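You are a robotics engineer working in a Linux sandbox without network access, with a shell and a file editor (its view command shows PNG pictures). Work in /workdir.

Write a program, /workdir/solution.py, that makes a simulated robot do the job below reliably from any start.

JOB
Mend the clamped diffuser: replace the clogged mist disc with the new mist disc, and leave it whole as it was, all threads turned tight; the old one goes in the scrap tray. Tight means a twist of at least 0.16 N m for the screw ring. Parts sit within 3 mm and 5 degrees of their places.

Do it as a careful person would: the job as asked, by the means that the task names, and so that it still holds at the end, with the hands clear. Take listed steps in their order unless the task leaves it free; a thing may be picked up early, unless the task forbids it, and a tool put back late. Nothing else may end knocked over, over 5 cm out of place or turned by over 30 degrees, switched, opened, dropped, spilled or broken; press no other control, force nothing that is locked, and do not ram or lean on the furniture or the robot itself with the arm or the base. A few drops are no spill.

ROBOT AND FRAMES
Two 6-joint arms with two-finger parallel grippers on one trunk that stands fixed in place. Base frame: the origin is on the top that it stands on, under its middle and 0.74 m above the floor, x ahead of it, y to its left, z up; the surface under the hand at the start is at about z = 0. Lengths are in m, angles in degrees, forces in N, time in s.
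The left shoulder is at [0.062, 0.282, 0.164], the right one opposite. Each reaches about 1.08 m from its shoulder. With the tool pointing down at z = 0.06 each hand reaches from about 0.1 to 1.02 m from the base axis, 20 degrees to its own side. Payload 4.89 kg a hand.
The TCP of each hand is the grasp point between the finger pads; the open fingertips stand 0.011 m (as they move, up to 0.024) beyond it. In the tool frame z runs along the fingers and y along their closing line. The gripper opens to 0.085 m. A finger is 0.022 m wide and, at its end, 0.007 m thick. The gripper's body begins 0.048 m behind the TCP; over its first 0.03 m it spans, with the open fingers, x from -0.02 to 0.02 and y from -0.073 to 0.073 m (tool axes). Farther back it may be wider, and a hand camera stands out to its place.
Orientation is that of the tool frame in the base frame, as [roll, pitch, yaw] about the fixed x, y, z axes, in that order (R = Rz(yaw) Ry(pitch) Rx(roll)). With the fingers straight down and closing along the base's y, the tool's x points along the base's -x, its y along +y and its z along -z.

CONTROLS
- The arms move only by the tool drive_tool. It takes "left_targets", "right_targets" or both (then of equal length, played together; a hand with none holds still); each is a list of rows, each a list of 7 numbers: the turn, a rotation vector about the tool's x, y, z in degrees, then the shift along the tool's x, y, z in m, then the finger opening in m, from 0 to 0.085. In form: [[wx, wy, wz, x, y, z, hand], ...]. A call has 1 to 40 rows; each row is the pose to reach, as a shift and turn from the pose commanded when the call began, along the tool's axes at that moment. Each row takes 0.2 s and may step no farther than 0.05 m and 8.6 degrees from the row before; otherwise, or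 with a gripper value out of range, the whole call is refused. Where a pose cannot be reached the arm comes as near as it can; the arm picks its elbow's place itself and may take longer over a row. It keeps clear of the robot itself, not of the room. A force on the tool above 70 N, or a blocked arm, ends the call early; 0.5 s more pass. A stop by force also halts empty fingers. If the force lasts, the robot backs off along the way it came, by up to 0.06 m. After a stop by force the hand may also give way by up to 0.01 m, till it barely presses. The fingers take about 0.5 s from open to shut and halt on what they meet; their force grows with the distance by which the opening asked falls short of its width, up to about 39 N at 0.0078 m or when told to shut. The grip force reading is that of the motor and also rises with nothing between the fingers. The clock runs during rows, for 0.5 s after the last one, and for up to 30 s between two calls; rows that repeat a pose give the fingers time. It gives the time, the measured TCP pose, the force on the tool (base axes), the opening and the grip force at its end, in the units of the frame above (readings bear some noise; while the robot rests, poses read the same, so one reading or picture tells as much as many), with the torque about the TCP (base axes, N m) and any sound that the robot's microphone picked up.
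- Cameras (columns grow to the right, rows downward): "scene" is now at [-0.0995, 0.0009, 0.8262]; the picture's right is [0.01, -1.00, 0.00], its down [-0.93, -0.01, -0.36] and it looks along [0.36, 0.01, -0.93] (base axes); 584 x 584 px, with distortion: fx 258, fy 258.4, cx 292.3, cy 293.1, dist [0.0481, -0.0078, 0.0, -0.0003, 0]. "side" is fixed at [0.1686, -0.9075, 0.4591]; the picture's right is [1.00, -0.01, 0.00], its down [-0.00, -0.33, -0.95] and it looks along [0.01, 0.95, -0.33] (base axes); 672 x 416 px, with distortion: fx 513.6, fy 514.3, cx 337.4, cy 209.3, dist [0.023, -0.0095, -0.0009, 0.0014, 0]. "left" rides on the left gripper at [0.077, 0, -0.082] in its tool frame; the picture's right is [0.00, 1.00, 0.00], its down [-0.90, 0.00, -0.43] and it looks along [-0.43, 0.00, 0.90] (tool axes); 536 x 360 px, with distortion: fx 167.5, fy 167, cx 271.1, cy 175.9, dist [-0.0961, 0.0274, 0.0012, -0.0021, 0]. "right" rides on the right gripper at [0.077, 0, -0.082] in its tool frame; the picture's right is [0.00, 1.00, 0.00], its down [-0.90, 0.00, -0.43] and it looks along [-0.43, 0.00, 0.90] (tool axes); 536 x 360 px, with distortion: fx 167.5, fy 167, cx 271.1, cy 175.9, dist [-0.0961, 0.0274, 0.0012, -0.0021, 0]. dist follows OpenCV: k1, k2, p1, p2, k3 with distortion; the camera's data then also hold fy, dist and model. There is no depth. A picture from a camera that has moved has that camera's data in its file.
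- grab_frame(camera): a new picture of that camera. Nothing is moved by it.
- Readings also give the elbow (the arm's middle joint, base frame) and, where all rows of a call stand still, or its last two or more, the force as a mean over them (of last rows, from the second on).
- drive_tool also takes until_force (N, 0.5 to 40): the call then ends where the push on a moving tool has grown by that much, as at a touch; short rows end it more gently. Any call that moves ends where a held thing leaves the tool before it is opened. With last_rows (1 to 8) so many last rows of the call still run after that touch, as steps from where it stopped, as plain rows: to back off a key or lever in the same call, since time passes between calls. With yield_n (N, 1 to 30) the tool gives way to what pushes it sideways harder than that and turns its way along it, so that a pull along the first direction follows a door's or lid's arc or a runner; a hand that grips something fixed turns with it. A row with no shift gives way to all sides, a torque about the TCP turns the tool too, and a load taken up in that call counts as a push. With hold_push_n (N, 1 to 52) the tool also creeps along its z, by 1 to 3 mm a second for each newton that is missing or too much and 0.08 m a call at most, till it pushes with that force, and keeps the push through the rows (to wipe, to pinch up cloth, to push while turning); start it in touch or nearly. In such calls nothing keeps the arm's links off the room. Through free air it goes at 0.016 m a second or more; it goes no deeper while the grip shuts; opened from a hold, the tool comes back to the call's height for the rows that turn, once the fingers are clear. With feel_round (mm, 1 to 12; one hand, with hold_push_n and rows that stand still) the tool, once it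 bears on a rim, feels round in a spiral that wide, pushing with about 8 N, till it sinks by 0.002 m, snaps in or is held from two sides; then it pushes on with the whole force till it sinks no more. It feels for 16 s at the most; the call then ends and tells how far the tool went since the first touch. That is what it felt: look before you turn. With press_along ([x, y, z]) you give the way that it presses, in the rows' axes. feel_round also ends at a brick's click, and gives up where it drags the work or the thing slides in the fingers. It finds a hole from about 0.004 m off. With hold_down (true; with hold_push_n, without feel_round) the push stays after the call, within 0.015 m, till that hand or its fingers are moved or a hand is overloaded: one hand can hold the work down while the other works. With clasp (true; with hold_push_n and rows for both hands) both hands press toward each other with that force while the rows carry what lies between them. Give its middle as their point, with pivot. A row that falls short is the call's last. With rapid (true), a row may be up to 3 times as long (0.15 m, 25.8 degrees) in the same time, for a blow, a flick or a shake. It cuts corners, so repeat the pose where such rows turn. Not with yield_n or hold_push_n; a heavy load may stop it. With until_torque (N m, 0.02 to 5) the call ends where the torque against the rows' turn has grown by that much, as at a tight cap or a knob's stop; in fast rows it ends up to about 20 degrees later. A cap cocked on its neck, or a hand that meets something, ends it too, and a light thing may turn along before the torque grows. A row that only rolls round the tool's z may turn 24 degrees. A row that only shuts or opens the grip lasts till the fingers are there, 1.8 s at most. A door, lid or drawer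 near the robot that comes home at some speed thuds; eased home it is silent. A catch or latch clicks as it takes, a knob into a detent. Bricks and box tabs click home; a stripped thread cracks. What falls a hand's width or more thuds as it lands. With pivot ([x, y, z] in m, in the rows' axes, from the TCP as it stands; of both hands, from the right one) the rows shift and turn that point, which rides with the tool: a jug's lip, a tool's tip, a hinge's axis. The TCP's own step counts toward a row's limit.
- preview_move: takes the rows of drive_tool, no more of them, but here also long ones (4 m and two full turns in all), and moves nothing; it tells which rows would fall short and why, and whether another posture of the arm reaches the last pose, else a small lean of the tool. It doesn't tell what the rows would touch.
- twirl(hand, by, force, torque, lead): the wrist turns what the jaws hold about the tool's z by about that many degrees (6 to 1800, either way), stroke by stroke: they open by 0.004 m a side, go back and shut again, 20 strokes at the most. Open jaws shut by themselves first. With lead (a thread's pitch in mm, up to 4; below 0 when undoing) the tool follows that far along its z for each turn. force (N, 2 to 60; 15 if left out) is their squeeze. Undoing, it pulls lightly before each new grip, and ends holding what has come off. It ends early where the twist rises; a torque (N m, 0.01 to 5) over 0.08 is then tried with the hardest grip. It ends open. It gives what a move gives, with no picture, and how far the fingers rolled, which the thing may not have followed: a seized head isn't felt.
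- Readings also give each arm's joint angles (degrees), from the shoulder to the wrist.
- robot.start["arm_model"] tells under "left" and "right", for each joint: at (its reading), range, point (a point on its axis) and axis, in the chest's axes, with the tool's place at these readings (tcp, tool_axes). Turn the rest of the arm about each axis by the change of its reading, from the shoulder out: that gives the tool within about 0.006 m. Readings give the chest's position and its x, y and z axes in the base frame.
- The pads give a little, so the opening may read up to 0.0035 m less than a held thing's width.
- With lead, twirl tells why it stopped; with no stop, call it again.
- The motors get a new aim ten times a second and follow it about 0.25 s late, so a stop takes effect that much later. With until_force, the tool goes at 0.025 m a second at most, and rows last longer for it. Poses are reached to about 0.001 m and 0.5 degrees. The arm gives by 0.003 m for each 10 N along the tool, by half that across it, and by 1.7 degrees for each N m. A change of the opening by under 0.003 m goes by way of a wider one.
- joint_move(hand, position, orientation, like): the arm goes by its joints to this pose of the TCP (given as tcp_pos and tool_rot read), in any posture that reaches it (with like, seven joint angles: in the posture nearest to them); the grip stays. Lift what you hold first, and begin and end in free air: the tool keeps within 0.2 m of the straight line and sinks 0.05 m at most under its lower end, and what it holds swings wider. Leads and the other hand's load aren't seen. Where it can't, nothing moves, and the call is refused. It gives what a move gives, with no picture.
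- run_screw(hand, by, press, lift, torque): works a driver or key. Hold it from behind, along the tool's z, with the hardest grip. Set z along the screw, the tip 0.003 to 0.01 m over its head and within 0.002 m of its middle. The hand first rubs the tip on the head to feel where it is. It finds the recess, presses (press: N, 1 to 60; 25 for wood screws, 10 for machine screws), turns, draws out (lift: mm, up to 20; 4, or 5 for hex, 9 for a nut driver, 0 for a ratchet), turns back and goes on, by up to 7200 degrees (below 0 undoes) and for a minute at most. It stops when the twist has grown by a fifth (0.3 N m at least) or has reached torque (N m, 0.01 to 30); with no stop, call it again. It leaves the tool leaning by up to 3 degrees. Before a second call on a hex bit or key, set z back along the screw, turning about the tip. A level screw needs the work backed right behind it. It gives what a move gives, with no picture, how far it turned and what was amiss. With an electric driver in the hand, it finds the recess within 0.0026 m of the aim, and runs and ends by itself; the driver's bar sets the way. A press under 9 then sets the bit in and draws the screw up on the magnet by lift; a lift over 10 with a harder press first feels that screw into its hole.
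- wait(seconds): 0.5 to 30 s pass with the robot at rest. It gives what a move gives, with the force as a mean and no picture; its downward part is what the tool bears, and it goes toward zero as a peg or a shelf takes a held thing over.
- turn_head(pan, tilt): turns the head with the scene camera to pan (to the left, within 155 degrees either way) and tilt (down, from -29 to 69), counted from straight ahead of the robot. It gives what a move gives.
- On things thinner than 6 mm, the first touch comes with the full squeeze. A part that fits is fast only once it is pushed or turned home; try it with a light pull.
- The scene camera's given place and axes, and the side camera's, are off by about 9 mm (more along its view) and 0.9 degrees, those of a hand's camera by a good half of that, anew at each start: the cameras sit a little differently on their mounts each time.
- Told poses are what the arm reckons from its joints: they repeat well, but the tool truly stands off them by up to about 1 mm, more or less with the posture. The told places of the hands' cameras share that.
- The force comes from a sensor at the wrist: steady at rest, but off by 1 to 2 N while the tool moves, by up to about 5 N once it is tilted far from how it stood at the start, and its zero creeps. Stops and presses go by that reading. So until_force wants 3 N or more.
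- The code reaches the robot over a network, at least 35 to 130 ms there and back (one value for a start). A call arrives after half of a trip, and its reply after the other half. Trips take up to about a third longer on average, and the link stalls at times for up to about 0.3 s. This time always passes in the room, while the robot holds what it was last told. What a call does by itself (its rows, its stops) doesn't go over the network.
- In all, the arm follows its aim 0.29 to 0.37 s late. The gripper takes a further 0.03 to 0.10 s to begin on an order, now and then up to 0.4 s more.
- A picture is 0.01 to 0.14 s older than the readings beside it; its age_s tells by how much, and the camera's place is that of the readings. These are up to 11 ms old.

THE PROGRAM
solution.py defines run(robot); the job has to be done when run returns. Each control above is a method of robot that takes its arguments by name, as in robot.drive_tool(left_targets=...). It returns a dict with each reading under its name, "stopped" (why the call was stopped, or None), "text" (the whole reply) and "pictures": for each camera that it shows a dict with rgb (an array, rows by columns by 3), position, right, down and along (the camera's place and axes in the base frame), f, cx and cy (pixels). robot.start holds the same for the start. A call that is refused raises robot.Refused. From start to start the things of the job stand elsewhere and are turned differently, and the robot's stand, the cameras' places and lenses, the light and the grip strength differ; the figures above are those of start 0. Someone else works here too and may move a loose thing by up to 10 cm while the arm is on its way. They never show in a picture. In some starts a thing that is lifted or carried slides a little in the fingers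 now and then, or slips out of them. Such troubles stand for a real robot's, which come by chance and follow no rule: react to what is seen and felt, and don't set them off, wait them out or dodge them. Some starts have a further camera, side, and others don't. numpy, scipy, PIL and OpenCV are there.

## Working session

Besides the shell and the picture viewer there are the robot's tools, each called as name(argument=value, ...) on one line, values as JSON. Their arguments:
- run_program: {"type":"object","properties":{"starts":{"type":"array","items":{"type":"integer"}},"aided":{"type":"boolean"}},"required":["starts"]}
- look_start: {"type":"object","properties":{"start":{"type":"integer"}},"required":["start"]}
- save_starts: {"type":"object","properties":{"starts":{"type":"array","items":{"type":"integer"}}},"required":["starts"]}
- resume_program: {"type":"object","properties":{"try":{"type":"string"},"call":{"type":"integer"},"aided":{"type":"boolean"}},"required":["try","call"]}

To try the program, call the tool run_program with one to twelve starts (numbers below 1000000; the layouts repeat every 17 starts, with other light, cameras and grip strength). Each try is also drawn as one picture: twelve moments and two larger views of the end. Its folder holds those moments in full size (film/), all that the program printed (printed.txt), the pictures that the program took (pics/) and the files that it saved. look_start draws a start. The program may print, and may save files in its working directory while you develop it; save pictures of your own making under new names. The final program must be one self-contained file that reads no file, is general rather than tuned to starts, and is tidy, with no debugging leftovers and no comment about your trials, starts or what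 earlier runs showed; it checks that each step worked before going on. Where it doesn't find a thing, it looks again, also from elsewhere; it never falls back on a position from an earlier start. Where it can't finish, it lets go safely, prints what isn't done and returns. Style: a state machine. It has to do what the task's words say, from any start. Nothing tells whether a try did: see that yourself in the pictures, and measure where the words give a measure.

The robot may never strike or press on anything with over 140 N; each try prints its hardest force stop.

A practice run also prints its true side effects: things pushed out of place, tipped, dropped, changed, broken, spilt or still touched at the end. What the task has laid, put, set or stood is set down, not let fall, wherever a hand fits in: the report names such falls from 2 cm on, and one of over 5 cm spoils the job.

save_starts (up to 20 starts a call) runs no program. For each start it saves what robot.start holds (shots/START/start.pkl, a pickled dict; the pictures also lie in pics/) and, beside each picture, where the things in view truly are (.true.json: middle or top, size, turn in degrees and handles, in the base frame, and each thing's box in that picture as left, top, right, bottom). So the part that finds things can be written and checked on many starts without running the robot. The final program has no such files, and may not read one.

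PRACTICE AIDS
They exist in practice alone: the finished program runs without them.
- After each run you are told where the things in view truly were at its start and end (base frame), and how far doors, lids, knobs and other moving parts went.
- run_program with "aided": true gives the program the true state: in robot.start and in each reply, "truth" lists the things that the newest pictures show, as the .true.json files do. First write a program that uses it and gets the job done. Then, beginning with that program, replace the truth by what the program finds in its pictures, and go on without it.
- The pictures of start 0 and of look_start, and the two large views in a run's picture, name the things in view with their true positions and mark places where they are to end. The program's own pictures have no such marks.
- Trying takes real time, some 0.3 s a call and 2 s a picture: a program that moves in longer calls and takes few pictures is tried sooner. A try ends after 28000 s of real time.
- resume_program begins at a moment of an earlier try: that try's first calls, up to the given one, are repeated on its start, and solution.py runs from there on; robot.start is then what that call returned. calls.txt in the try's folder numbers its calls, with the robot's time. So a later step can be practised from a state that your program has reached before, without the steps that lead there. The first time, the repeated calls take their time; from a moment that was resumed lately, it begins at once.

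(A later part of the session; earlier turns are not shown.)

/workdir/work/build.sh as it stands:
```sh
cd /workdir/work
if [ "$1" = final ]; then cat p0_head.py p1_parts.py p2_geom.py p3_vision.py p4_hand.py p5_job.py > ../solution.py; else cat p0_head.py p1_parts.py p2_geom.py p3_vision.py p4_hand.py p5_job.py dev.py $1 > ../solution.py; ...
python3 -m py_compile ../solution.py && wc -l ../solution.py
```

```bash
cd /workdir/work; grep -v "locate\|touch" ../runs/024_start39/log.txt | cut -c1-210; echo; grep -A14 scrap_old ../runs/024_start13/log.txt | cut -c1-170
```

```text
    8       truth 1 mist disc ([0.133, 0.311, 0.009], 0)
    8       truth 1 diffuser chimney ([0.07, 0.15, 0.108], 0)
    8       truth 1 clogged mist disc ([0.07, 0.15, 0.089], 0)
   15       truth 3 scrap tray ([0.12, -0.13, 0.013], 0)
   20       truth 4 screw ring ([0.07, 0.15, 0.09], 0)
   75    calib [0.0702 0.15   0.    ] q0.66 [  4.7  -3.6 -10.4  -3.5  -3.9  -4.6]
   75 find_things  () -> remove_chimney cpu4.7
   75 choose_grasp  (chimney, P[0.0702 0.15   0.076 ] t0 yNone) -> [0.0702 0.15   0.107  1.8906 0.    ] cpu0.1
   93 lift  (chimney, P[0.0703 0.1501 0.076 ] t0 yNone) -> None cpu0.0
   93 free_spot  () -> (P[-0.08  0.14  0.  ] t0 yNone, [ -0.08     0.14     0.031  -61.2214   0.    ]) cpu1.5
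   98    stop left [-0.0805, 0.1386, 0.084] [0.0, 0.2, 4.3] 0.0535 stopped in row 14 (left hand): the force on the tool passed its limit at 70 N (the readings are from after the stop)  
   98 remove_chimney () TROUBLE the chimney slipped out of the fingers
   98 PRINT While taking off the chimney: the chimney slipped out of the fingers.
  104       truth 15 diffuser chimney ([-0.056, 0.166, 0.032], 0)
  117    sightings 17 [[-0.06, 0.17, 0.0], [0.07, 0.15, 0.08], [0.07, 0.15, 0.08], [0.1, 0.09, 0.0]]
  117 choose_grasp  (chimney, P[-0.06  0.17  0.  ] t0 yNone) -> [ -0.06     0.17     0.031  -26.7453   0.    ] cpu0.3
  122 examine  (chimney, [-0.06  0.17  0.  ]) -> P[-0.0557  0.1667  0.    ] t0 yNone cpu0.5
  122 search  (chimney) -> P[-0.0557  0.1667  0.    ] t0 yNone cpu0.8
  122 choose_grasp  (chimney, P[-0.0557  0.1667  0.    ] t0 yNone) -> [ -0.0557   0.1667   0.031  -40.7846   0.    ] cpu0.6
  134 lift  (chimney, P[-0.0555  0.1668  0.    ] t0 yNone) -> None cpu0.0
  134 free_spot  () -> (P[-0.08  0.14  0.  ] t0 yNone, [ -0.08     0.14     0.031  -40.7005  -0.1   ]) cpu1.9
  147 remove_chimney  () -> remove_ring cpu3.4
  147 choose_grasp  (screw ring, P[0.0702 0.15   0.079 ] t0 yNone) -> [  0.0702   0.15     0.1075 -28.1094   0.    ] cpu0.1
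  152       truth 20 diffuser chimney ([-0.081, 0.139, 0.032], 0)
  261    stop left [0.0703, 0.1499, 0.1202] [0.5, 0.1, 0.4] 0.0455 it has come off its thread and is still held -360.0 
  264 lift  (screw ring, P[0.0703 0.1499 0.0917] t0 yNone) -> None cpu0.0
  264 free_spot  () -> (P[0.16 0.02 0.  ] t0 yNone, [  0.16     0.02     0.0285 -41.9983   0.    ]) cpu1.2
  279 remove_ring  () -> scrap_old_disc cpu1.7
  279 choose_grasp  (clogged disc, P[0.0702 0.15   0.08  ] t0 yNone) -> [  0.0702   0.15     0.1135 -43.1094   0.    ] cpu0.1
  284       truth 21 screw ring ([0.16, 0.02, 0.011], 0)
  292 lift  (clogged disc, P[0.0702 0.1509 0.08  ] t0 yNone) -> None cpu0.0
  296       truth 22 clogged mist disc ([0.12, -0.133, 0.093], 1)
  306       truth 23 clogged mist disc ([0.12, -0.133, 0.013], 0)
  306 scrap_old_disc  () -> insert_new_disc cpu1.0
  306 choose_grasp  (new disc, P[0.1315 0.3046 0.    ] t0 yNone) -> [  0.1369   0.2916   0.0297 112.6037 -40.    ] cpu0.4
  324 lift  (new disc, P[0.1328 0.312  0.    ] t0 yNone) -> None cpu0.0
  324 free_spot  () -> (P[0.18 0.12 0.  ] t0 yNone, [  0.1747   0.107    0.0298  67.7916 -39.7   ]) cpu2.0
  336 choose_grasp  (new disc, P[0.18 0.12 0.  ] t0 yNone) -> [ 0.18    0.12    0.0335 22.9     0.    ] cpu0.3
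  340       truth 26 mist disc ([0.18, 0.12, 0.009], 0)
  348 lift  (new disc, P[0.1795 0.12   0.    ] t0 yNone) -> None cpu0.0
  352       truth 28 mist disc ([0.071, 0.15, 0.112], 1)
  358       truth 29 mist disc ([0.07, 0.149, 0.089], 0)
  367 inspect  (new disc) -> [ 0.0004 -0.0005 -0.0008] cpu0.3
  367 insert_new_disc  () -> set_on_ring cpu4.1
  367 choose_grasp  (screw ring, P[0.16 0.02 0.  ] t0 yNone) -> [  0.16     0.02     0.0285 -41.8      0.    ] cpu0.3
  380 lift  (screw ring, P[0.1603 0.0203 0.    ] t0 yNone) -> None cpu0.0
  386       truth 34 screw ring ([0.069, 0.15, 0.123], 0)
  393       truth 35 screw ring ([0.07, 0.15, 0.096], 0)
  405 inspect  (screw ring) -> [0.0002 0.0001 0.0058] cpu0.4
  405 set_on_ring  () -> tighten_ring cpu1.4
  405 choose_grasp  (screw ring, P[0.0704 0.1501 0.0848] t0 yNone) -> [ 0.0704  0.1501  0.1133 90.9005  0.    ] cpu0.1
  496    stop left [0.0705, 0.1495, 0.1086] [0.4, 0.4, 0.8] 0.068 the twist at the wrist rose to the torque asked for 1093.0 
  510    stop left [0.0705, 0.1494, 0.1087] [0.3, -0.3, 0.6] 0.068 the twist at the wrist rose to the torque asked for 0.0 
  514       truth 39 screw ring ([0.07, 0.15, 0.09], 0)
  518 inspect  (screw ring) -> [ 0.0001 -0.     -0.0003] cpu0.5
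  518 tighten_ring  () -> replace_chimney cpu0.9
  518 choose_grasp  (chimney, P[-0.08  0.14  0.  ] t0 yNone) -> [ -0.08    0.14    0.031 -40.7     0.   ] cpu0.5
  533 lift  (chimney, P[-0.0808  0.1396  0.    ] t0 yNone) -> None cpu0.0
  536       truth 43 diffuser chimney ([0.071, 0.15, 0.148], 1)
  545       truth 44 diffuser chimney ([0.07, 0.149, 0.108], 0)
  555 inspect  (chimney) -> [-0.0002 -0.0005  0.    ] cpu0.3
  555 replace_chimney  () -> None cpu1.7
  561 PRINT The diffuser is mended.

  235 remove_ring  () -> scrap_old_disc cpu1.6
  235 choose_grasp  (clogged disc, P[0.12   0.0502 0.08  ] t0 yNone) -> [ 0.12    0.0502  0.1135 45.1844  0.    ] cpu0.1
  240       truth 16 screw ring ([0.22, -0.06, 0.011], 0)
  240    locate 16 see [0.1189 0.0499 0.08  ] d [-1.1 -0.4  0. ] q0.66
  248 lift  (clogged disc, P[0.1189 0.0499 0.08  ] t0 yNone) -> None cpu0.0
  252       truth 17 clogged mist disc ([0.172, -0.23, 0.094], 0)
  258    stop left [0.1702, -0.2295, 0.0367] [-0.8, 0.0, 0.2] 0.023 stopped in row 17 (left hand): touch  
  259    stop left [0.1703, -0.2296, 0.0367] [-0.8, 0.2, 0.7] 0.023 stopped in row 4 (left hand): touch  
  262       truth 18 clogged mist disc ([0.171, -0.23, 0.013], 0)
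  262    locate 18 see [ 0.1704 -0.2292  0.004 ] d [-0.1  0.1  0. ] q0.83
  262 scrap_old_disc  () -> insert_new_disc cpu1.0
  284    locate 19 calibrate [0.123  0.0482 0.    ] d [ 3.  -2.1  0. ] q0.81
  301    calib [0.1206 0.0502 0.    ] q0.84 [ 1.1  0.2 -3.8  4.9 -7.3 -1.4]
  301 choose_grasp  (new disc, P[0.0668 0.2707 0.    ] t0 yNone) -> [ 0.0668  0.2707  0.0335 48.2542  0.    ] cpu3.1
  311    locate 24 see [0.0642 0.2739 0.    ] d [-2.5  3.1  0. ] q1.00
  315    locate 25 see [0.0644 0.2737 0.    ] d [ 0.2 -0.2  0. ] q1.00
  318 lift  (new disc, P[0.0642 0.2739 0.    ] t0 yNone) -> None cpu0.0
  322       truth 26 mist disc ([0.121, 0.05, 0.111], 0)
  322    locate 26 watch_load [0.1216 0.0507 0.1018] d [ 0.2 -0.2 -0.3] q0.85
  328    stop right [0.1198, 0.0497, 0.1156] [0.5, -0.2, 0.5] 0.0238 stopped in row 9 (right hand): touch  
  329    stop right [0.1198, 0.0499, 0.1156] [0.5, 0.2, 0.8] 0.0238 stopped in row 3 (right hand): touch  
  329       truth 27 mist disc ([0.12, 0.049, 0.089], 0)
  329    locate 27 watch_load [0.1205 0.0499 0.0806] d [ 0.1 -0.1  0.8] q0.81
  338    locate 29 inspect [0.1201 0.0495 0.0813] d [-0.5 -0.6 -2.7] q0.86
  338 inspect  (new disc) -> [-0.0005 -0.0006  0.0013] cpu0.3
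```

```bash
cd /workdir/work; mkdir -p v024; cp p?_*.py v024/; sh build.sh inject.py
```

```text
1514 ../solution.py
```

run_program(starts=[5,8,12,37,39,30,0,2,7,4,9,14], aided=true)

```text
start 5: the program ran to its end; ended at 709 s after 218 calls; force stops 0; side effects: none; picture: runs/025_start5/film.png
truly, at the start (base frame, m): screw ring middle [0.07, 0.15, 0.09], turned -90.0 degrees; diffuser chimney middle [0.07, 0.15, 0.108], turned -90.0 degrees; clogged mist disc middle [0.07, 0.15, 0.089], turned -90.0 degrees; scrap tray top [0.12, -0.13, 0.004], turned -94.0 degrees; kitchen roll middle [0.46, 0.46, 0.115], turned -50.0 degrees
truly, at the end (base frame, m): mist disc middle [0.148, 0.333, 0.009], turned -170.0 degrees; screw ring middle [0.089, 0.31, 0.023], turned -4.0 degrees; diffuser chimney middle [-0.08, 0.161, 0.032], turned -168.0 degrees; clogged mist disc middle [0.07, 0.15, 0.089], turned -90.0 degrees; scrap tray top [0.12, -0.13, 0.004], turned -94.0 degrees
While unscrewing the ring: TEST DROP screw ring.
While unscrewing the ring: no hand has room to take the screw ring.
Not done: unscrewing the ring; putting the clogged disc in the scrap tray; putting in the new disc; setting the ring on its thread

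start 8: the program ran to its end; ended at 648 s after 225 calls; force stops 0; side effects: none; picture: runs/025_start8/film.png
truly, at the start (base frame, m): mist disc middle [0.108, 0.187, 0.009], turned 56.0 degrees; diffuser chimney middle [0.12, 0.05, 0.108], turned -90.0 degrees; scrap tray top [0.17, -0.23, 0.004], turned -94.0 degrees; kitchen roll middle [0.51, 0.36, 0.115], turned -50.0 degrees; leaflet middle [0.413, 0.041, 0.133], turned -85.0 degrees
truly, at the end (base frame, m): mist disc middle [0.121, 0.05, 0.089], turned 51.0 degrees; screw ring middle [0.12, 0.05, 0.09], turned -97.0 degrees; diffuser chimney middle [0.121, 0.049, 0.108], turned -44.0 degrees; clogged mist disc middle [0.171, -0.232, 0.013], turned -29.0 degrees; scrap tray top [0.17, -0.23, 0.004], turned -94.0 degrees; kitchen roll middle [0.51, 0.36, 0.115], turned -50.0 degrees; bean tin middle [0.1, -1.07, 0.025], turned -82.0 degrees
While taking off the chimney: TEST DROP chimney.
While putting the clogged disc in the scrap tray: TEST DROP clogged disc.
The diffuser is mended.

start 12: the program ran to its end; ended at 1058 s after 347 calls; force stops 0; side effects: none; picture: runs/025_start12/film.png
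truly, at the start (base frame, m): mist disc middle [0.171, 0.174, 0.009], turned 77.0 degrees; screw ring middle [0.07, 0.1, 0.09], turned -90.0 degrees; diffuser chimney middle [0.07, 0.1, 0.108], turned -90.0 degrees; clogged mist disc middle [0.07, 0.1, 0.089], turned -90.0 degrees; scrap tray top [0.12, -0.18, 0.004], turned -94.0 degrees; kitchen roll middle [0.46, 0.41, 0.115], turned -50.0 degrees; leaflet middle [0.369, -0.016, 0.133], turned -85.0 degrees
truly, at the end (base frame, m): mist disc middle [0.07, 0.1, 0.089], turned -22.0 degrees; screw ring middle [0.07, 0.1, 0.09], turned 161.0 degrees; diffuser chimney middle [0.071, 0.1, 0.108], turned -90.0 degrees; clogged mist disc middle [0.123, -0.18, 0.013], turned -98.0 degrees; scrap tray top [0.12, -0.181, 0.004], turned -94.0 degrees; kitchen roll middle [0.46, 0.41, 0.115], turned -50.0 degrees; bean tin middle [0.05, -1.02, 0.025], turned -82.0 degrees
While unscrewing the ring: TEST DROP screw ring.
While unscrewing the ring: the screw ring slipped out of the fingers.
While putting in the new disc: TEST DROP new disc.
The diffuser is mended.

start 37: the program ran to its end; ended at 1069 s after 361 calls; force stops 0; side effects: none; picture: runs/025_start37/film.png
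truly, at the start (base frame, m): mist disc middle [0.063, 0.298, 0.009], turned -77.0 degrees; diffuser chimney middle [0.07, 0.1, 0.108], turned -90.0 degrees; scrap tray top [0.12, -0.18, 0.004], turned -94.0 degrees; kitchen roll middle [0.46, 0.41, 0.115], turned -50.0 degrees; leaflet middle [0.339, 0.022, 0.133], turned -105.0 degrees
truly, at the end (base frame, m): mist disc middle [0.07, 0.101, 0.089], turned -73.0 degrees; screw ring middle [0.07, 0.1, 0.09], turned 102.0 degrees; diffuser chimney middle [0.07, 0.1, 0.108], turned 128.0 degrees; clogged mist disc middle [0.124, -0.179, 0.013], turned -8.0 degrees; scrap tray top [0.12, -0.181, 0.004], turned -94.0 degrees; kitchen roll middle [0.46, 0.41, 0.115], turned -50.0 degrees; bean tin middle [0.05, -1.02, 0.025], turned -82.0 degrees
While taking off the chimney: TEST DROP chimney.
While taking off the chimney: the chimney slipped out of the fingers.
While unscrewing the ring: TEST DROP screw ring.
The diffuser is mended.

start 39: the program ran to its end; ended at 1023 s after 335 calls; force stops 0; side effects: none; picture: runs/025_start39/film.png
truly, at the start (base frame, m): mist disc middle [0.133, 0.311, 0.009], turned -174.0 degrees; diffuser chimney middle [0.07, 0.15, 0.108], turned -90.0 degrees; clogged mist disc middle [0.07, 0.15, 0.089], turned -90.0 degrees; scrap tray top [0.12, -0.13, 0.004], turned -94.0 degrees; kitchen roll middle [0.46, 0.46, 0.115], turned -50.0 degrees
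truly, at the end (base frame, m): mist disc middle [0.178, 0.12, 0.009], turned 127.0 degrees; screw ring middle [0.16, 0.04, 0.011], turned 109.0 degrees; diffuser chimney middle [-0.08, 0.16, 0.032], turned -153.0 degrees; clogged mist disc middle [0.12, -0.133, 0.013], turned -170.0 degrees; scrap tray top [0.12, -0.13, 0.004], turned -94.0 degrees; kitchen roll middle [0.46, 0.46, 0.115], turned -50.0 degrees; bean tin middle [0.05, -0.97, 0.025], turned -82.0 degrees
While unscrewing the ring: TEST DROP screw ring.
While putting the clogged disc in the scrap tray: TEST DROP clogged disc.
While putting the clogged disc in the scrap tray: the right arm found no way through.
While putting the clogged disc in the scrap tray: something is under the clogged disc.
While putting in the new disc: the new disc is lost.
Not done: putting in the new disc; setting the ring on its thread; tightening the ring; putting back the chimney.

start 30: the program ran to its end; ended at 778 s after 262 calls; force stops 0; side effects: none; picture: runs/025_start30/film.png
truly, at the start (base frame, m): mist disc middle [0.063, 0.273, 0.009], turned -20.0 degrees; diffuser chimney middle [0.12, 0.05, 0.108], turned -90.0 degrees; scrap tray top [0.17, -0.23, 0.004], turned -94.0 degrees; kitchen roll middle [0.51, 0.36, 0.115], turned -50.0 degrees; leaflet middle [0.393, -0.024, 0.133], turned -84.0 degrees
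truly, at the end (base frame, m): mist disc middle [0.12, 0.049, 0.089], turned -70.0 degrees; screw ring middle [0.12, 0.05, 0.09], turned -98.0 degrees; diffuser chimney middle [0.12, 0.05, 0.108], turned -90.0 degrees; clogged mist disc middle [0.17, -0.234, 0.013], turned 165.0 degrees; scrap tray top [0.17, -0.23, 0.004], turned -94.0 degrees; kitchen roll middle [0.51, 0.36, 0.115], turned -50.0 degrees; bean tin middle [0.1, -1.07, 0.025], turned -82.0 degrees
While putting the clogged disc in the scrap tray: TEST DROP clogged disc.
While putting in the new disc: TEST DROP new disc.
The diffuser is mended.

start 0: the program ran to its end; ended at 962 s after 346 calls; force stops 0; side effects: none; picture: runs/025_start0/film.png
truly, at the start (base frame, m): mist disc middle [0.049, 0.184, 0.009], turned -109.0 degrees; diffuser chimney middle [0.12, 0.05, 0.108], turned -90.0 degrees; scrap tray top [0.17, -0.23, 0.004], turned -94.0 degrees; kitchen roll middle [0.51, 0.36, 0.115], turned -50.0 degrees; leaflet middle [0.377, -0.037, 0.133], turned -88.0 degrees
truly, at the end (base frame, m): mist disc middle [0.053, 0.063, 0.009], turned -166.0 degrees; screw ring middle [0.2, 0.16, 0.011], turned -109.0 degrees; diffuser chimney middle [0.201, -0.081, 0.032], turned -128.0 degrees; clogged mist disc middle [0.169, -0.233, 0.013], turned -144.0 degrees; scrap tray top [0.17, -0.23, 0.004], turned -94.0 degrees; kitchen roll middle [0.51, 0.36, 0.115], turned -50.0 degrees; bean tin middle [0.1, -1.07, 0.025], turned -82.0 degrees
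While taking off the chimney: TEST DROP chimney.
While taking off the chimney: the chimney slipped out of the fingers.
While putting in the new disc: TEST DROP new disc.
While putting in the new disc: no hand has room to take the new disc.
While putting in the new disc: the new disc is lost.
Not done: putting in the new disc; setting the ring on its thread; tightening the ring; putting back the chimney.

start 2: the program ran to its end; ended at 749 s after 249 calls; force stops 0; side effects: none; picture: runs/025_start2/film.png
truly, at the start (base frame, m): mist disc middle [0.03, 0.195, 0.009], turned -145.0 degrees; screw ring middle [0.12, 0.15, 0.09], turned -90.0 degrees; diffuser chimney middle [0.12, 0.15, 0.108], turned -90.0 degrees; clogged mist disc middle [0.12, 0.15, 0.089], turned -90.0 degrees; scrap tray top [0.17, -0.13, 0.004], turned -94.0 degrees; kitchen roll middle [0.51, 0.46, 0.115], turned -50.0 degrees; leaflet middle [0.402, 0.09, 0.133], turned -101.0 degrees
truly, at the end (base frame, m): mist disc middle [0.12, 0.15, 0.089], turned 2.0 degrees; screw ring middle [0.12, 0.15, 0.09], turned 41.0 degrees; diffuser chimney middle [0.12, 0.15, 0.108], turned -90.0 degrees; clogged mist disc middle [0.17, -0.131, 0.013], turned -85.0 degrees; scrap tray top [0.17, -0.13, 0.004], turned -94.0 degrees; kitchen roll middle [0.51, 0.46, 0.115], turned -50.0 degrees; bean tin middle [0.1, -0.97, 0.025], turned -82.0 degrees
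While putting the clogged disc in the scrap tray: TEST DROP clogged disc.
While putting in the new disc: TEST DROP new disc.
The diffuser is mended.

start 7: the program ran to its end; ended at 723 s after 241 calls; force stops 0; side effects: none; picture: runs/025_start7/film.png
truly, at the start (base frame, m): mist disc middle [0.181, 0.289, 0.009], turned 125.0 degrees; diffuser chimney middle [0.12, 0.15, 0.108], turned -90.0 degrees; scrap tray top [0.17, -0.13, 0.004], turned -94.0 degrees; kitchen roll middle [0.51, 0.46, 0.115], turned -50.0 degrees; leaflet middle [0.385, 0.023, 0.133], turned -94.0 degrees; scrap tray middle [0.17, -0.13, 0.013], turned -94.0 degrees
truly, at the end (base frame, m): mist disc middle [0.12, 0.149, 0.089], turned 80.0 degrees; screw ring middle [0.12, 0.15, 0.09], turned 47.0 degrees; diffuser chimney middle [0.12, 0.151, 0.108], turned -98.0 degrees; clogged mist disc middle [0.168, -0.128, 0.013], turned -122.0 degrees; scrap tray top [0.17, -0.13, 0.004], turned -94.0 degrees; kitchen roll middle [0.51, 0.46, 0.115], turned -50.0 degrees; bean tin middle [0.1, -0.97, 0.025], turned -82.0 degrees
While unscrewing the ring: TEST DROP screw ring.
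While putting in the new disc: TEST DROP new disc.
The diffuser is mended.

start 4: the program ran to its end; ended at 880 s after 301 calls; force stops 0; side effects: none; picture: runs/025_start4/film.png
truly, at the start (base frame, m): mist disc middle [0.264, -0.387, 0.009], turned 28.0 degrees; screw ring middle [0.08, -0.15, 0.09], turned 90.0 degrees; diffuser chimney middle [0.08, -0.15, 0.108], turned 90.0 degrees; clogged mist disc middle [0.08, -0.15, 0.089], turned 90.0 degrees; scrap tray top [0.03, 0.13, 0.004], turned 86.0 degrees
truly, at the end (base frame, m): mist disc middle [0.08, -0.15, 0.089], turned 23.0 degrees; screw ring middle [0.08, -0.15, 0.09], turned 15.0 degrees; diffuser chimney middle [0.08, -0.15, 0.108], turned 177.0 degrees; clogged mist disc middle [0.028, 0.133, 0.013], turned 96.0 degrees; scrap tray top [0.03, 0.13, 0.004], turned 86.0 degrees
While taking off the chimney: TEST DROP chimney.
While unscrewing the ring: TEST DROP screw ring.
The diffuser is mended.

start 9: the program ran to its end; ended at 713 s after 222 calls; force stops 0; side effects: none; picture: runs/025_start9/film.png
truly, at the start (base frame, m): mist disc middle [0.219, -0.151, 0.009], turned 22.0 degrees; screw ring middle [0.13, -0.1, 0.09], turned 90.0 degrees; diffuser chimney middle [0.13, -0.1, 0.108], turned 90.0 degrees; clogged mist disc middle [0.13, -0.1, 0.089], turned 90.0 degrees; scrap tray top [0.08, 0.18, 0.004], turned 86.0 degrees
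truly, at the end (base frame, m): mist disc middle [0.13, -0.099, 0.089], turned -67.0 degrees; screw ring middle [0.13, -0.1, 0.09], turned -34.0 degrees; diffuser chimney middle [0.131, -0.101, 0.108], turned 90.0 degrees; clogged mist disc middle [0.079, 0.182, 0.013], turned 113.0 degrees; scrap tray top [0.08, 0.18, 0.004], turned 86.0 degrees
While unscrewing the ring: TEST DROP screw ring.
While putting in the new disc: TEST DROP new disc.
The diffuser is mended.

start 14: the program ran to its end; ended at 691 s after 236 calls; force stops 0; side effects: none; picture: runs/025_start14/film.png
truly, at the start (base frame, m): mist disc middle [0.154, 0.218, 0.009], turned -180.0 degrees; screw ring middle [0.12, 0.05, 0.09], turned -90.0 degrees; diffuser chimney middle [0.12, 0.05, 0.108], turned -90.0 degrees; clogged mist disc middle [0.12, 0.05, 0.089], turned -90.0 degrees; scrap tray top [0.17, -0.23, 0.004], turned -94.0 degrees; kitchen roll middle [0.51, 0.36, 0.115], turned -50.0 degrees; leaflet middle [0.394, 0.027, 0.133], turned -91.0 degrees
truly, at the end (base frame, m): mist disc middle [0.12, 0.05, 0.089], turned 130.0 degrees; screw ring middle [0.12, 0.05, 0.09], turned 87.0 degrees; diffuser chimney middle [0.12, 0.049, 0.108], turned -90.0 degrees; clogged mist disc middle [0.167, -0.228, 0.013], turned -47.0 degrees; scrap tray top [0.17, -0.23, 0.004], turned -94.0 degrees; kitchen roll middle [0.51, 0.36, 0.115], turned -50.0 degrees; bean tin middle [0.1, -1.07, 0.025], turned -82.0 degrees
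While unscrewing the ring: TEST DROP screw ring.
While putting the clogged disc in the scrap tray: TEST DROP clogged disc.
The diffuser is mended.
```

```bash
cd /workdir/work; sed -n '/DROP clogged/,$p' ../runs/025_start39/log.txt | grep -v "touch" | cut -c1-150 | sed 's/ cpu.*//' | head -64
```

```text
  333 DROP clogged disc [  0.0469   0.2503   0.0908  16.7    -38.    ]
  334 scrap_old_disc () TROUBLE TEST DROP clogged disc
  334 PRINT While putting the clogged disc in the scrap tray: TEST DROP clogged disc.
  337    sightings 23 []
  342       truth 24 clogged mist disc ([0.121, 0.286, 0.012], 91)
  355    sightings 26 [[0.12, 0.29, 0.0]]
  375    locate 27 calibrate [0.0697 0.1452 0.    ] d [-0.6 -4.9  0. ] q0.84
  392    calib [0.072  0.1498 0.    ] q0.84 [-2.8  4.7 -1.7  1.6 -5.4 -1.8]
  407 choose_grasp  (clogged disc, P[0.12 0.29 0.  ] t0 yNone) -> [  0.1133   0.2835   0.0329 224.3299  24.    ]
  418    locate 32 see [0.1348 0.3115 0.    ] d [14.8 21.5  0. ] q0.90
  418 examine  (clogged disc, [0.12 0.29 0.  ]) -> P[0.1348 0.3115 0.    ] t0 yNone
  418 search  (clogged disc) -> P[0.1348 0.3115 0.    ] t0 yNone
  433 choose_grasp  (clogged disc, P[0.1348 0.3115 0.    ] t0 yNone) -> [  0.1395   0.2982   0.0297 109.5946 -40.    ]
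  445    locate 33 see [0.1324 0.3124 0.    ] d [-2.4  0.9  0. ] q0.63
  449 choose_grasp  (clogged disc, P[0.1324 0.3124 0.    ] t0 yNone) -> [  0.1378   0.2969   0.0267 -71.0517  50.    ]
  458       truth 34 clogged mist disc ([0.121, 0.287, 0.012], 91)
  458    locate 34 see [0.1335 0.3114 0.    ] d [ 1.1 -1.   0. ] q0.73
  473 choose_grasp  (clogged disc, P[0.1335 0.3114 0.    ] t0 yNone) -> [  0.1334   0.3065   0.0338  88.7567 -12.    ]
  487       truth 35 clogged mist disc ([0.12, 0.288, 0.012], 91)
  487    locate 35 see [0.135 0.312 0.   ] d [1.5 0.7 0. ] q0.88
  495 lift  (clogged disc, P[0.135 0.312 0.   ] t0 yNone) -> None
  495 free_spot  () -> (P[0.18 0.12 0.  ] t0 yNone, [  0.1758   0.1177   0.0338  28.5943 -11.7   ])
  516    follow right False [  0.1543  -0.88     0.4    -95.       0.    ] err [ 0.1685  0.0628  0.0057 17.5037 -2.1   ] []
  516 choose_grasp (clogged disc, P[0.18 0.12 0.  ] t0 yNone) TROUBLE the right arm found no way through
  516 scrap_old_disc () TROUBLE the right arm found no way through
  516 PRINT While putting the clogged disc in the scrap tray: the right arm found no way through.
  520 choose_grasp  (clogged disc, P[0.18 0.12 0.  ] t0 yNone) -> [ 0.18    0.12    0.0335 28.7203  0.    ]
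  531       truth 36 mist disc ([0.178, 0.12, 0.009], 0)
  531       truth 36 clogged mist disc ([0.12, 0.285, 0.012], 91)
  531    locate 36 see [0.1785 0.1205 0.    ] d [-1.5  0.5  0. ] q0.41
  549    sightings 39 [[0.12, 0.28, 0.0]]
  559    follow left True [ -0.049    0.8767   0.4    120.       0.    ] err [-0.0046  0.0001 -0.0026  0.0997  0.1   ] []
  559 choose_grasp  (clogged disc, P[0.12 0.28 0.  ] t0 yNone) -> [ 0.12    0.28    0.0335 73.7203  0.    ]
  583    locate 40 see [0.1242 0.2836 0.    ] d [4.2 3.6 0. ] q0.25
  598    recognise 4 (P[0.1222 0.2848 0.0035] t91 y-3, 0.8703)
  598 examine  (clogged disc, [0.12 0.28 0.  ]) -> P[0.1222 0.2848 0.0035] t91 y-3
  598 search  (clogged disc) -> P[0.1222 0.2848 0.0035] t91 y-3
  598 choose_grasp  (clogged disc, P[0.1222 0.2848 0.0035] t91 y-3) -> [  0.1221   0.2848   0.033  176.8502   0.    ]
  606    locate 45 see [0.1131 0.2853 0.0126] d [-0.1  0.1  0. ] q0.81
  610    follow right False [  0.122    0.2848   0.033  176.8502   0.    ] err [-0.0003 -0.0002  0.0216 -0.0507  0.3   ] ["right hand out of reach, ap
  611 choose_grasp  (clogged disc, P[0.1221 0.2848 0.0035] t91 y-3) -> [ 0.122   0.2848  0.033  -3.1498  0.    ]
  620    locate 46 see [0.1131 0.285  0.0126] d [-0.1 -0.3  0. ] q0.78
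  623    follow right False [ 0.122   0.2845  0.033  -3.1498  0.    ] err [-0.0001  0.0003  0.0205 -0.2504 -0.1   ] ["right hand out of reach, approac
  645 choose_grasp  (clogged disc, P[0.1221 0.2845 0.0035] t91 y-3) -> [ 0.1279  0.2842  0.0326 -3.1498 12.    ]
  656    locate 47 see [0.113  0.2846 0.0126] d [-0.  -0.4  0. ] q0.86
  664 lift  (clogged disc, P[0.122  0.2841 0.0035] t91 y-3) -> None
  664 free_spot  () -> (P[0.02   0.26   0.0029] t90 y194, [  0.0146   0.2587   0.0321 193.7203  11.2171])
  698 choose_grasp  (clogged disc, P[0.02   0.26   0.0029] t90 y194) -> [  0.0028   0.2558   0.0283  13.7203 -40.    ]
  710       truth 48 clogged mist disc ([0.022, 0.251, 0.012], 91)
  710    locate 48 see [0.0309 0.2542 0.0119] d [ 2.2 -7.9  0. ] q0.79
  719 lift  (clogged disc, P[0.0222 0.2521 0.0029] t90 y194) -> None
  719 free_spot  () -> (P[0.18 0.12 0.  ] t0 yNone, [   0.1754    0.1042    0.0266 -106.3      50.2   ])
  731 scrap_old_disc () TROUBLE something is under the clogged disc
  731 PRINT While putting the clogged disc in the scrap tray: something is under the clogged disc.
  733 free_spot  () -> (P[-0.1   0.08  0.  ] t0 yNone, [  -0.1141    0.0886    0.0266 -211.3      50.2   ])
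  752 choose_grasp  (clogged disc, P[-0.1   0.08  0.  ] t0 yNone) -> [  -0.0975    0.0842    0.0338 -121.1     -12.    ]
  758       truth 49 clogged mist disc ([-0.1, 0.08, 0.009], 0)
  758    locate 49 see [-0.099   0.0797  0.    ] d [ 1.  -0.3  0. ] q0.86
  762    locate 50 see [-0.0985  0.0801  0.    ] d [0.6 0.4 0. ] q0.69
  766 lift  (clogged disc, P[-0.099   0.0797  0.    ] t0 yNone) -> None
  766 free_spot  () -> (P[-0.04  0.1   0.  ] t0 yNone, [ -0.0424   0.1043   0.0338 -61.1    -12.1   ])
  779 choose_grasp  (clogged disc, P[-0.04  0.1   0.  ] t0 yNone) -> [ -0.04     0.1      0.0335 -60.8574   0.    ]
  782       truth 51 clogged mist disc ([-0.04, 0.099, 0.009], 0)
  782    locate 51 see [-0.0397  0.0992  0.    ] d [ 0.3 -0.8  0. ] q0.97
```

```bash
cd /workdir/work; for s in 37 0 12; do grep -B7 -A6 "TROUBLE the .* slipped" ../runs/025_start$s/log.txt | grep -v "PRINT\|sightings\|search\|examine" | cut -c1-170 | sed 's/ cpu.*//'; echo; done
```

```text
  176    stop left [0.3204, 0.3599, 0.0412] [-0.2, 0.3, 0.8] 0.0592 stopped in row 3 (left hand): touch  
  179 choose_grasp  (chimney, P[0.32   0.36   0.0135] t-90 y70) -> [  0.3161   0.3491   0.0386  70.2    -40.    ]
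  182       truth 24 diffuser chimney ([0.314, 0.345, 0.03], 90)
  182    locate 24 see [0.3256 0.3772 0.0295] d [0.1 2.1 0. ] q0.74
  192 lift  (chimney, P[0.3201 0.3621 0.0135] t-90 y70) -> None
  192 free_spot  () -> (P[-0.06  0.18  0.  ] t0 yNone, [  -0.0683    0.1761    0.0276 -154.8042   49.9   ])
  207    stop left [-0.0682, 0.1767, 0.0528] [-0.2, 1.6, -1.8] 0.0525 stopped in row 21 (left hand): the held thing left the tool  
  207 remove_chimney () TROUBLE the chimney slipped out of the fingers
  215       truth 25 diffuser chimney ([0.034, 0.224, 0.027], 118)
  250    locate 28 calibrate [0.071  0.0983 0.    ] d [ 0.7 -2.2  0. ] q0.91
  266    calib [0.0709 0.1017 0.    ] q0.95 [-0.7  0.1  2.7  9.4 -6.5 -1.9]
  266 choose_grasp  (chimney, P[0.03 0.21 0.  ] t0 yNone) -> [ 0.03    0.21    0.031  70.1958  0.    ]
--
  329    stop right [-0.0315, 0.2224, 0.0423] [-3.2, 1.2, 1.3] 0.0595 stopped in row 4 (right hand): touch  
  346 choose_grasp  (chimney, P[-0.04    0.22    0.0135] t-90 y10) -> [  -0.0532    0.2176    0.0375 -169.8042   50.    ]
  360       truth 39 diffuser chimney ([-0.055, 0.212, 0.03], 90)
  360    locate 39 see [-0.0234  0.2168  0.0295] d [ 0.9 -6.   0. ] q0.64
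  370 lift  (chimney, P[-0.0391  0.214   0.0135] t-90 y10) -> None
  370 free_spot  () -> (P[-0.04  0.16  0.  ] t0 yNone, [ -0.0479   0.1586   0.0294  10.3915 -40.2   ])
  378    stop left [-0.0594, 0.1684, 0.0718] [1.2, 0.3, -0.3] 0.0525 stopped in row 22 (left hand): the held thing left the tool  
  378 remove_chimney () TROUBLE the chimney slipped out of the fingers
  385       truth 40 diffuser chimney ([-0.057, 0.171, 0.032], 0)
  398 choose_grasp  (chimney, P[-0.06  0.17  0.  ] t0 yNone) -> [-0.06    0.17    0.031  10.3915  0.    ]
  402    locate 43 see [-0.0563  0.1712  0.    ] d [3.7 1.2 0. ] q0.96

  139 choose_grasp  (chimney, P[0.2265 0.2133 0.0184] t118 y33) -> [   0.224     0.2117    0.0474 -147.0694    0.    ]
  152    locate 23 see [0.2146 0.2054 0.0419] d [-0.1 -0.2  0. ] q0.98
  161 lift  (chimney, P[0.2264 0.2131 0.0184] t118 y33) -> None
  161 free_spot  () -> (P[0.28   0.3    0.0135] t-90 y63, [ 0.284   0.3078  0.0396 62.6998 28.3636])
  166    stop left [0.2621, 0.2598, 0.0824] [0.0, -0.8, -0.6] 0.053 stopped in row 16 (left hand): the held thing left the tool  
  166 remove_chimney () TROUBLE the chimney slipped out of the fingers
  173       truth 24 diffuser chimney ([0.23, 0.299, 0.032], 180)
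  204    locate 27 calibrate [0.1243 0.0454 0.    ] d [ 3.8 -4.3  0. ] q0.89
  220    calib [0.12  0.049 0.   ] q0.91 [ 3.9  2.7 -3.5 -2.  -5.1 -1.8]

  348       truth 25 screw ring ([0.245, 0.306, 0.023], 90)
  348    locate 25 see [0.2399 0.2946 0.0222] d [-15.6   4.6   0. ] q0.73
  348 choose_grasp  (screw ring, P[0.2444 0.3046 0.0112] t90 y66) -> [ 0.2514  0.3205  0.0289 66.2532 65.    ]
  363    locate 26 see [0.2411 0.297  0.0222] d [1.2 2.4 0. ] q0.70
  372 lift  (screw ring, P[0.2455 0.3071 0.0112] t90 y66) -> None
  372 free_spot  () -> (P[-0.06  0.16  0.  ] t0 yNone, [ -0.0661   0.1627   0.0284 -23.5641 -24.9   ])
  381    stop left [0.3031, 0.407, 0.1433] [1.1, 0.9, 0.2] 0.0384 stopped in row 15 (left hand): the held thing left the tool  
  381 remove_ring () TROUBLE the screw ring slipped out of the fingers
  390       truth 27 screw ring ([0.317, 0.324, 0.011], 180)
  403 choose_grasp  (screw ring, P[0.0702 0.0997 0.08  ] t0 yNone) -> [ 0.0702  0.0997  0.1085 90.9021  0.    ]
  408    locate 30 see [0.0725 0.0896 0.08  ] d [  2.3 -10.1   0. ] q0.33
--
  527 free_spot  () -> (P[-0.06    0.2     0.0112] t-90 y21, [-0.0457  0.2056  0.0318 21.4359 50.    ])
  537    stop right [-0.0454, 0.205, 0.027] [-0.7, 0.9, 1.7] 0.0452 stopped in row 19 (right hand): touch  
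  538    stop right [-0.0453, 0.205, 0.027] [-1.0, 0.4, 1.6] 0.0452 stopped in row 4 (right hand): touch  
  554 choose_grasp  (screw ring, P[-0.06    0.2     0.0112] t-90 y21) -> [ -0.0723   0.1952   0.0333  21.4359 -40.    ]
  569       truth 46 screw ring ([-0.06, 0.202, 0.023], 90)
  569    locate 46 see [-0.048   0.2064  0.0222] d [1.7 2.4 0. ] q0.92
  578    stop left [-0.0973, 0.1877, 0.0686] [0.3, -0.9, 0.5] 0.0388 stopped in row 8 (left hand): the held thing left the tool  
  578 lift (screw ring, P[-0.0583  0.2024  0.0112] t-90 y21) TROUBLE the screw ring slipped out of the fingers
  578 remove_ring () TROUBLE the screw ring slipped out of the fingers
  587       truth 47 screw ring ([-0.041, 0.209, 0.011], 0)
  612 choose_grasp  (screw ring, P[-0.04  0.21  0.  ] t0 yNone) -> [-0.04    0.21    0.0285 21.5231  0.    ]
  625    locate 50 see [-0.0391  0.2094  0.    ] d [ 0.9 -0.6  0. ] q0.95
```

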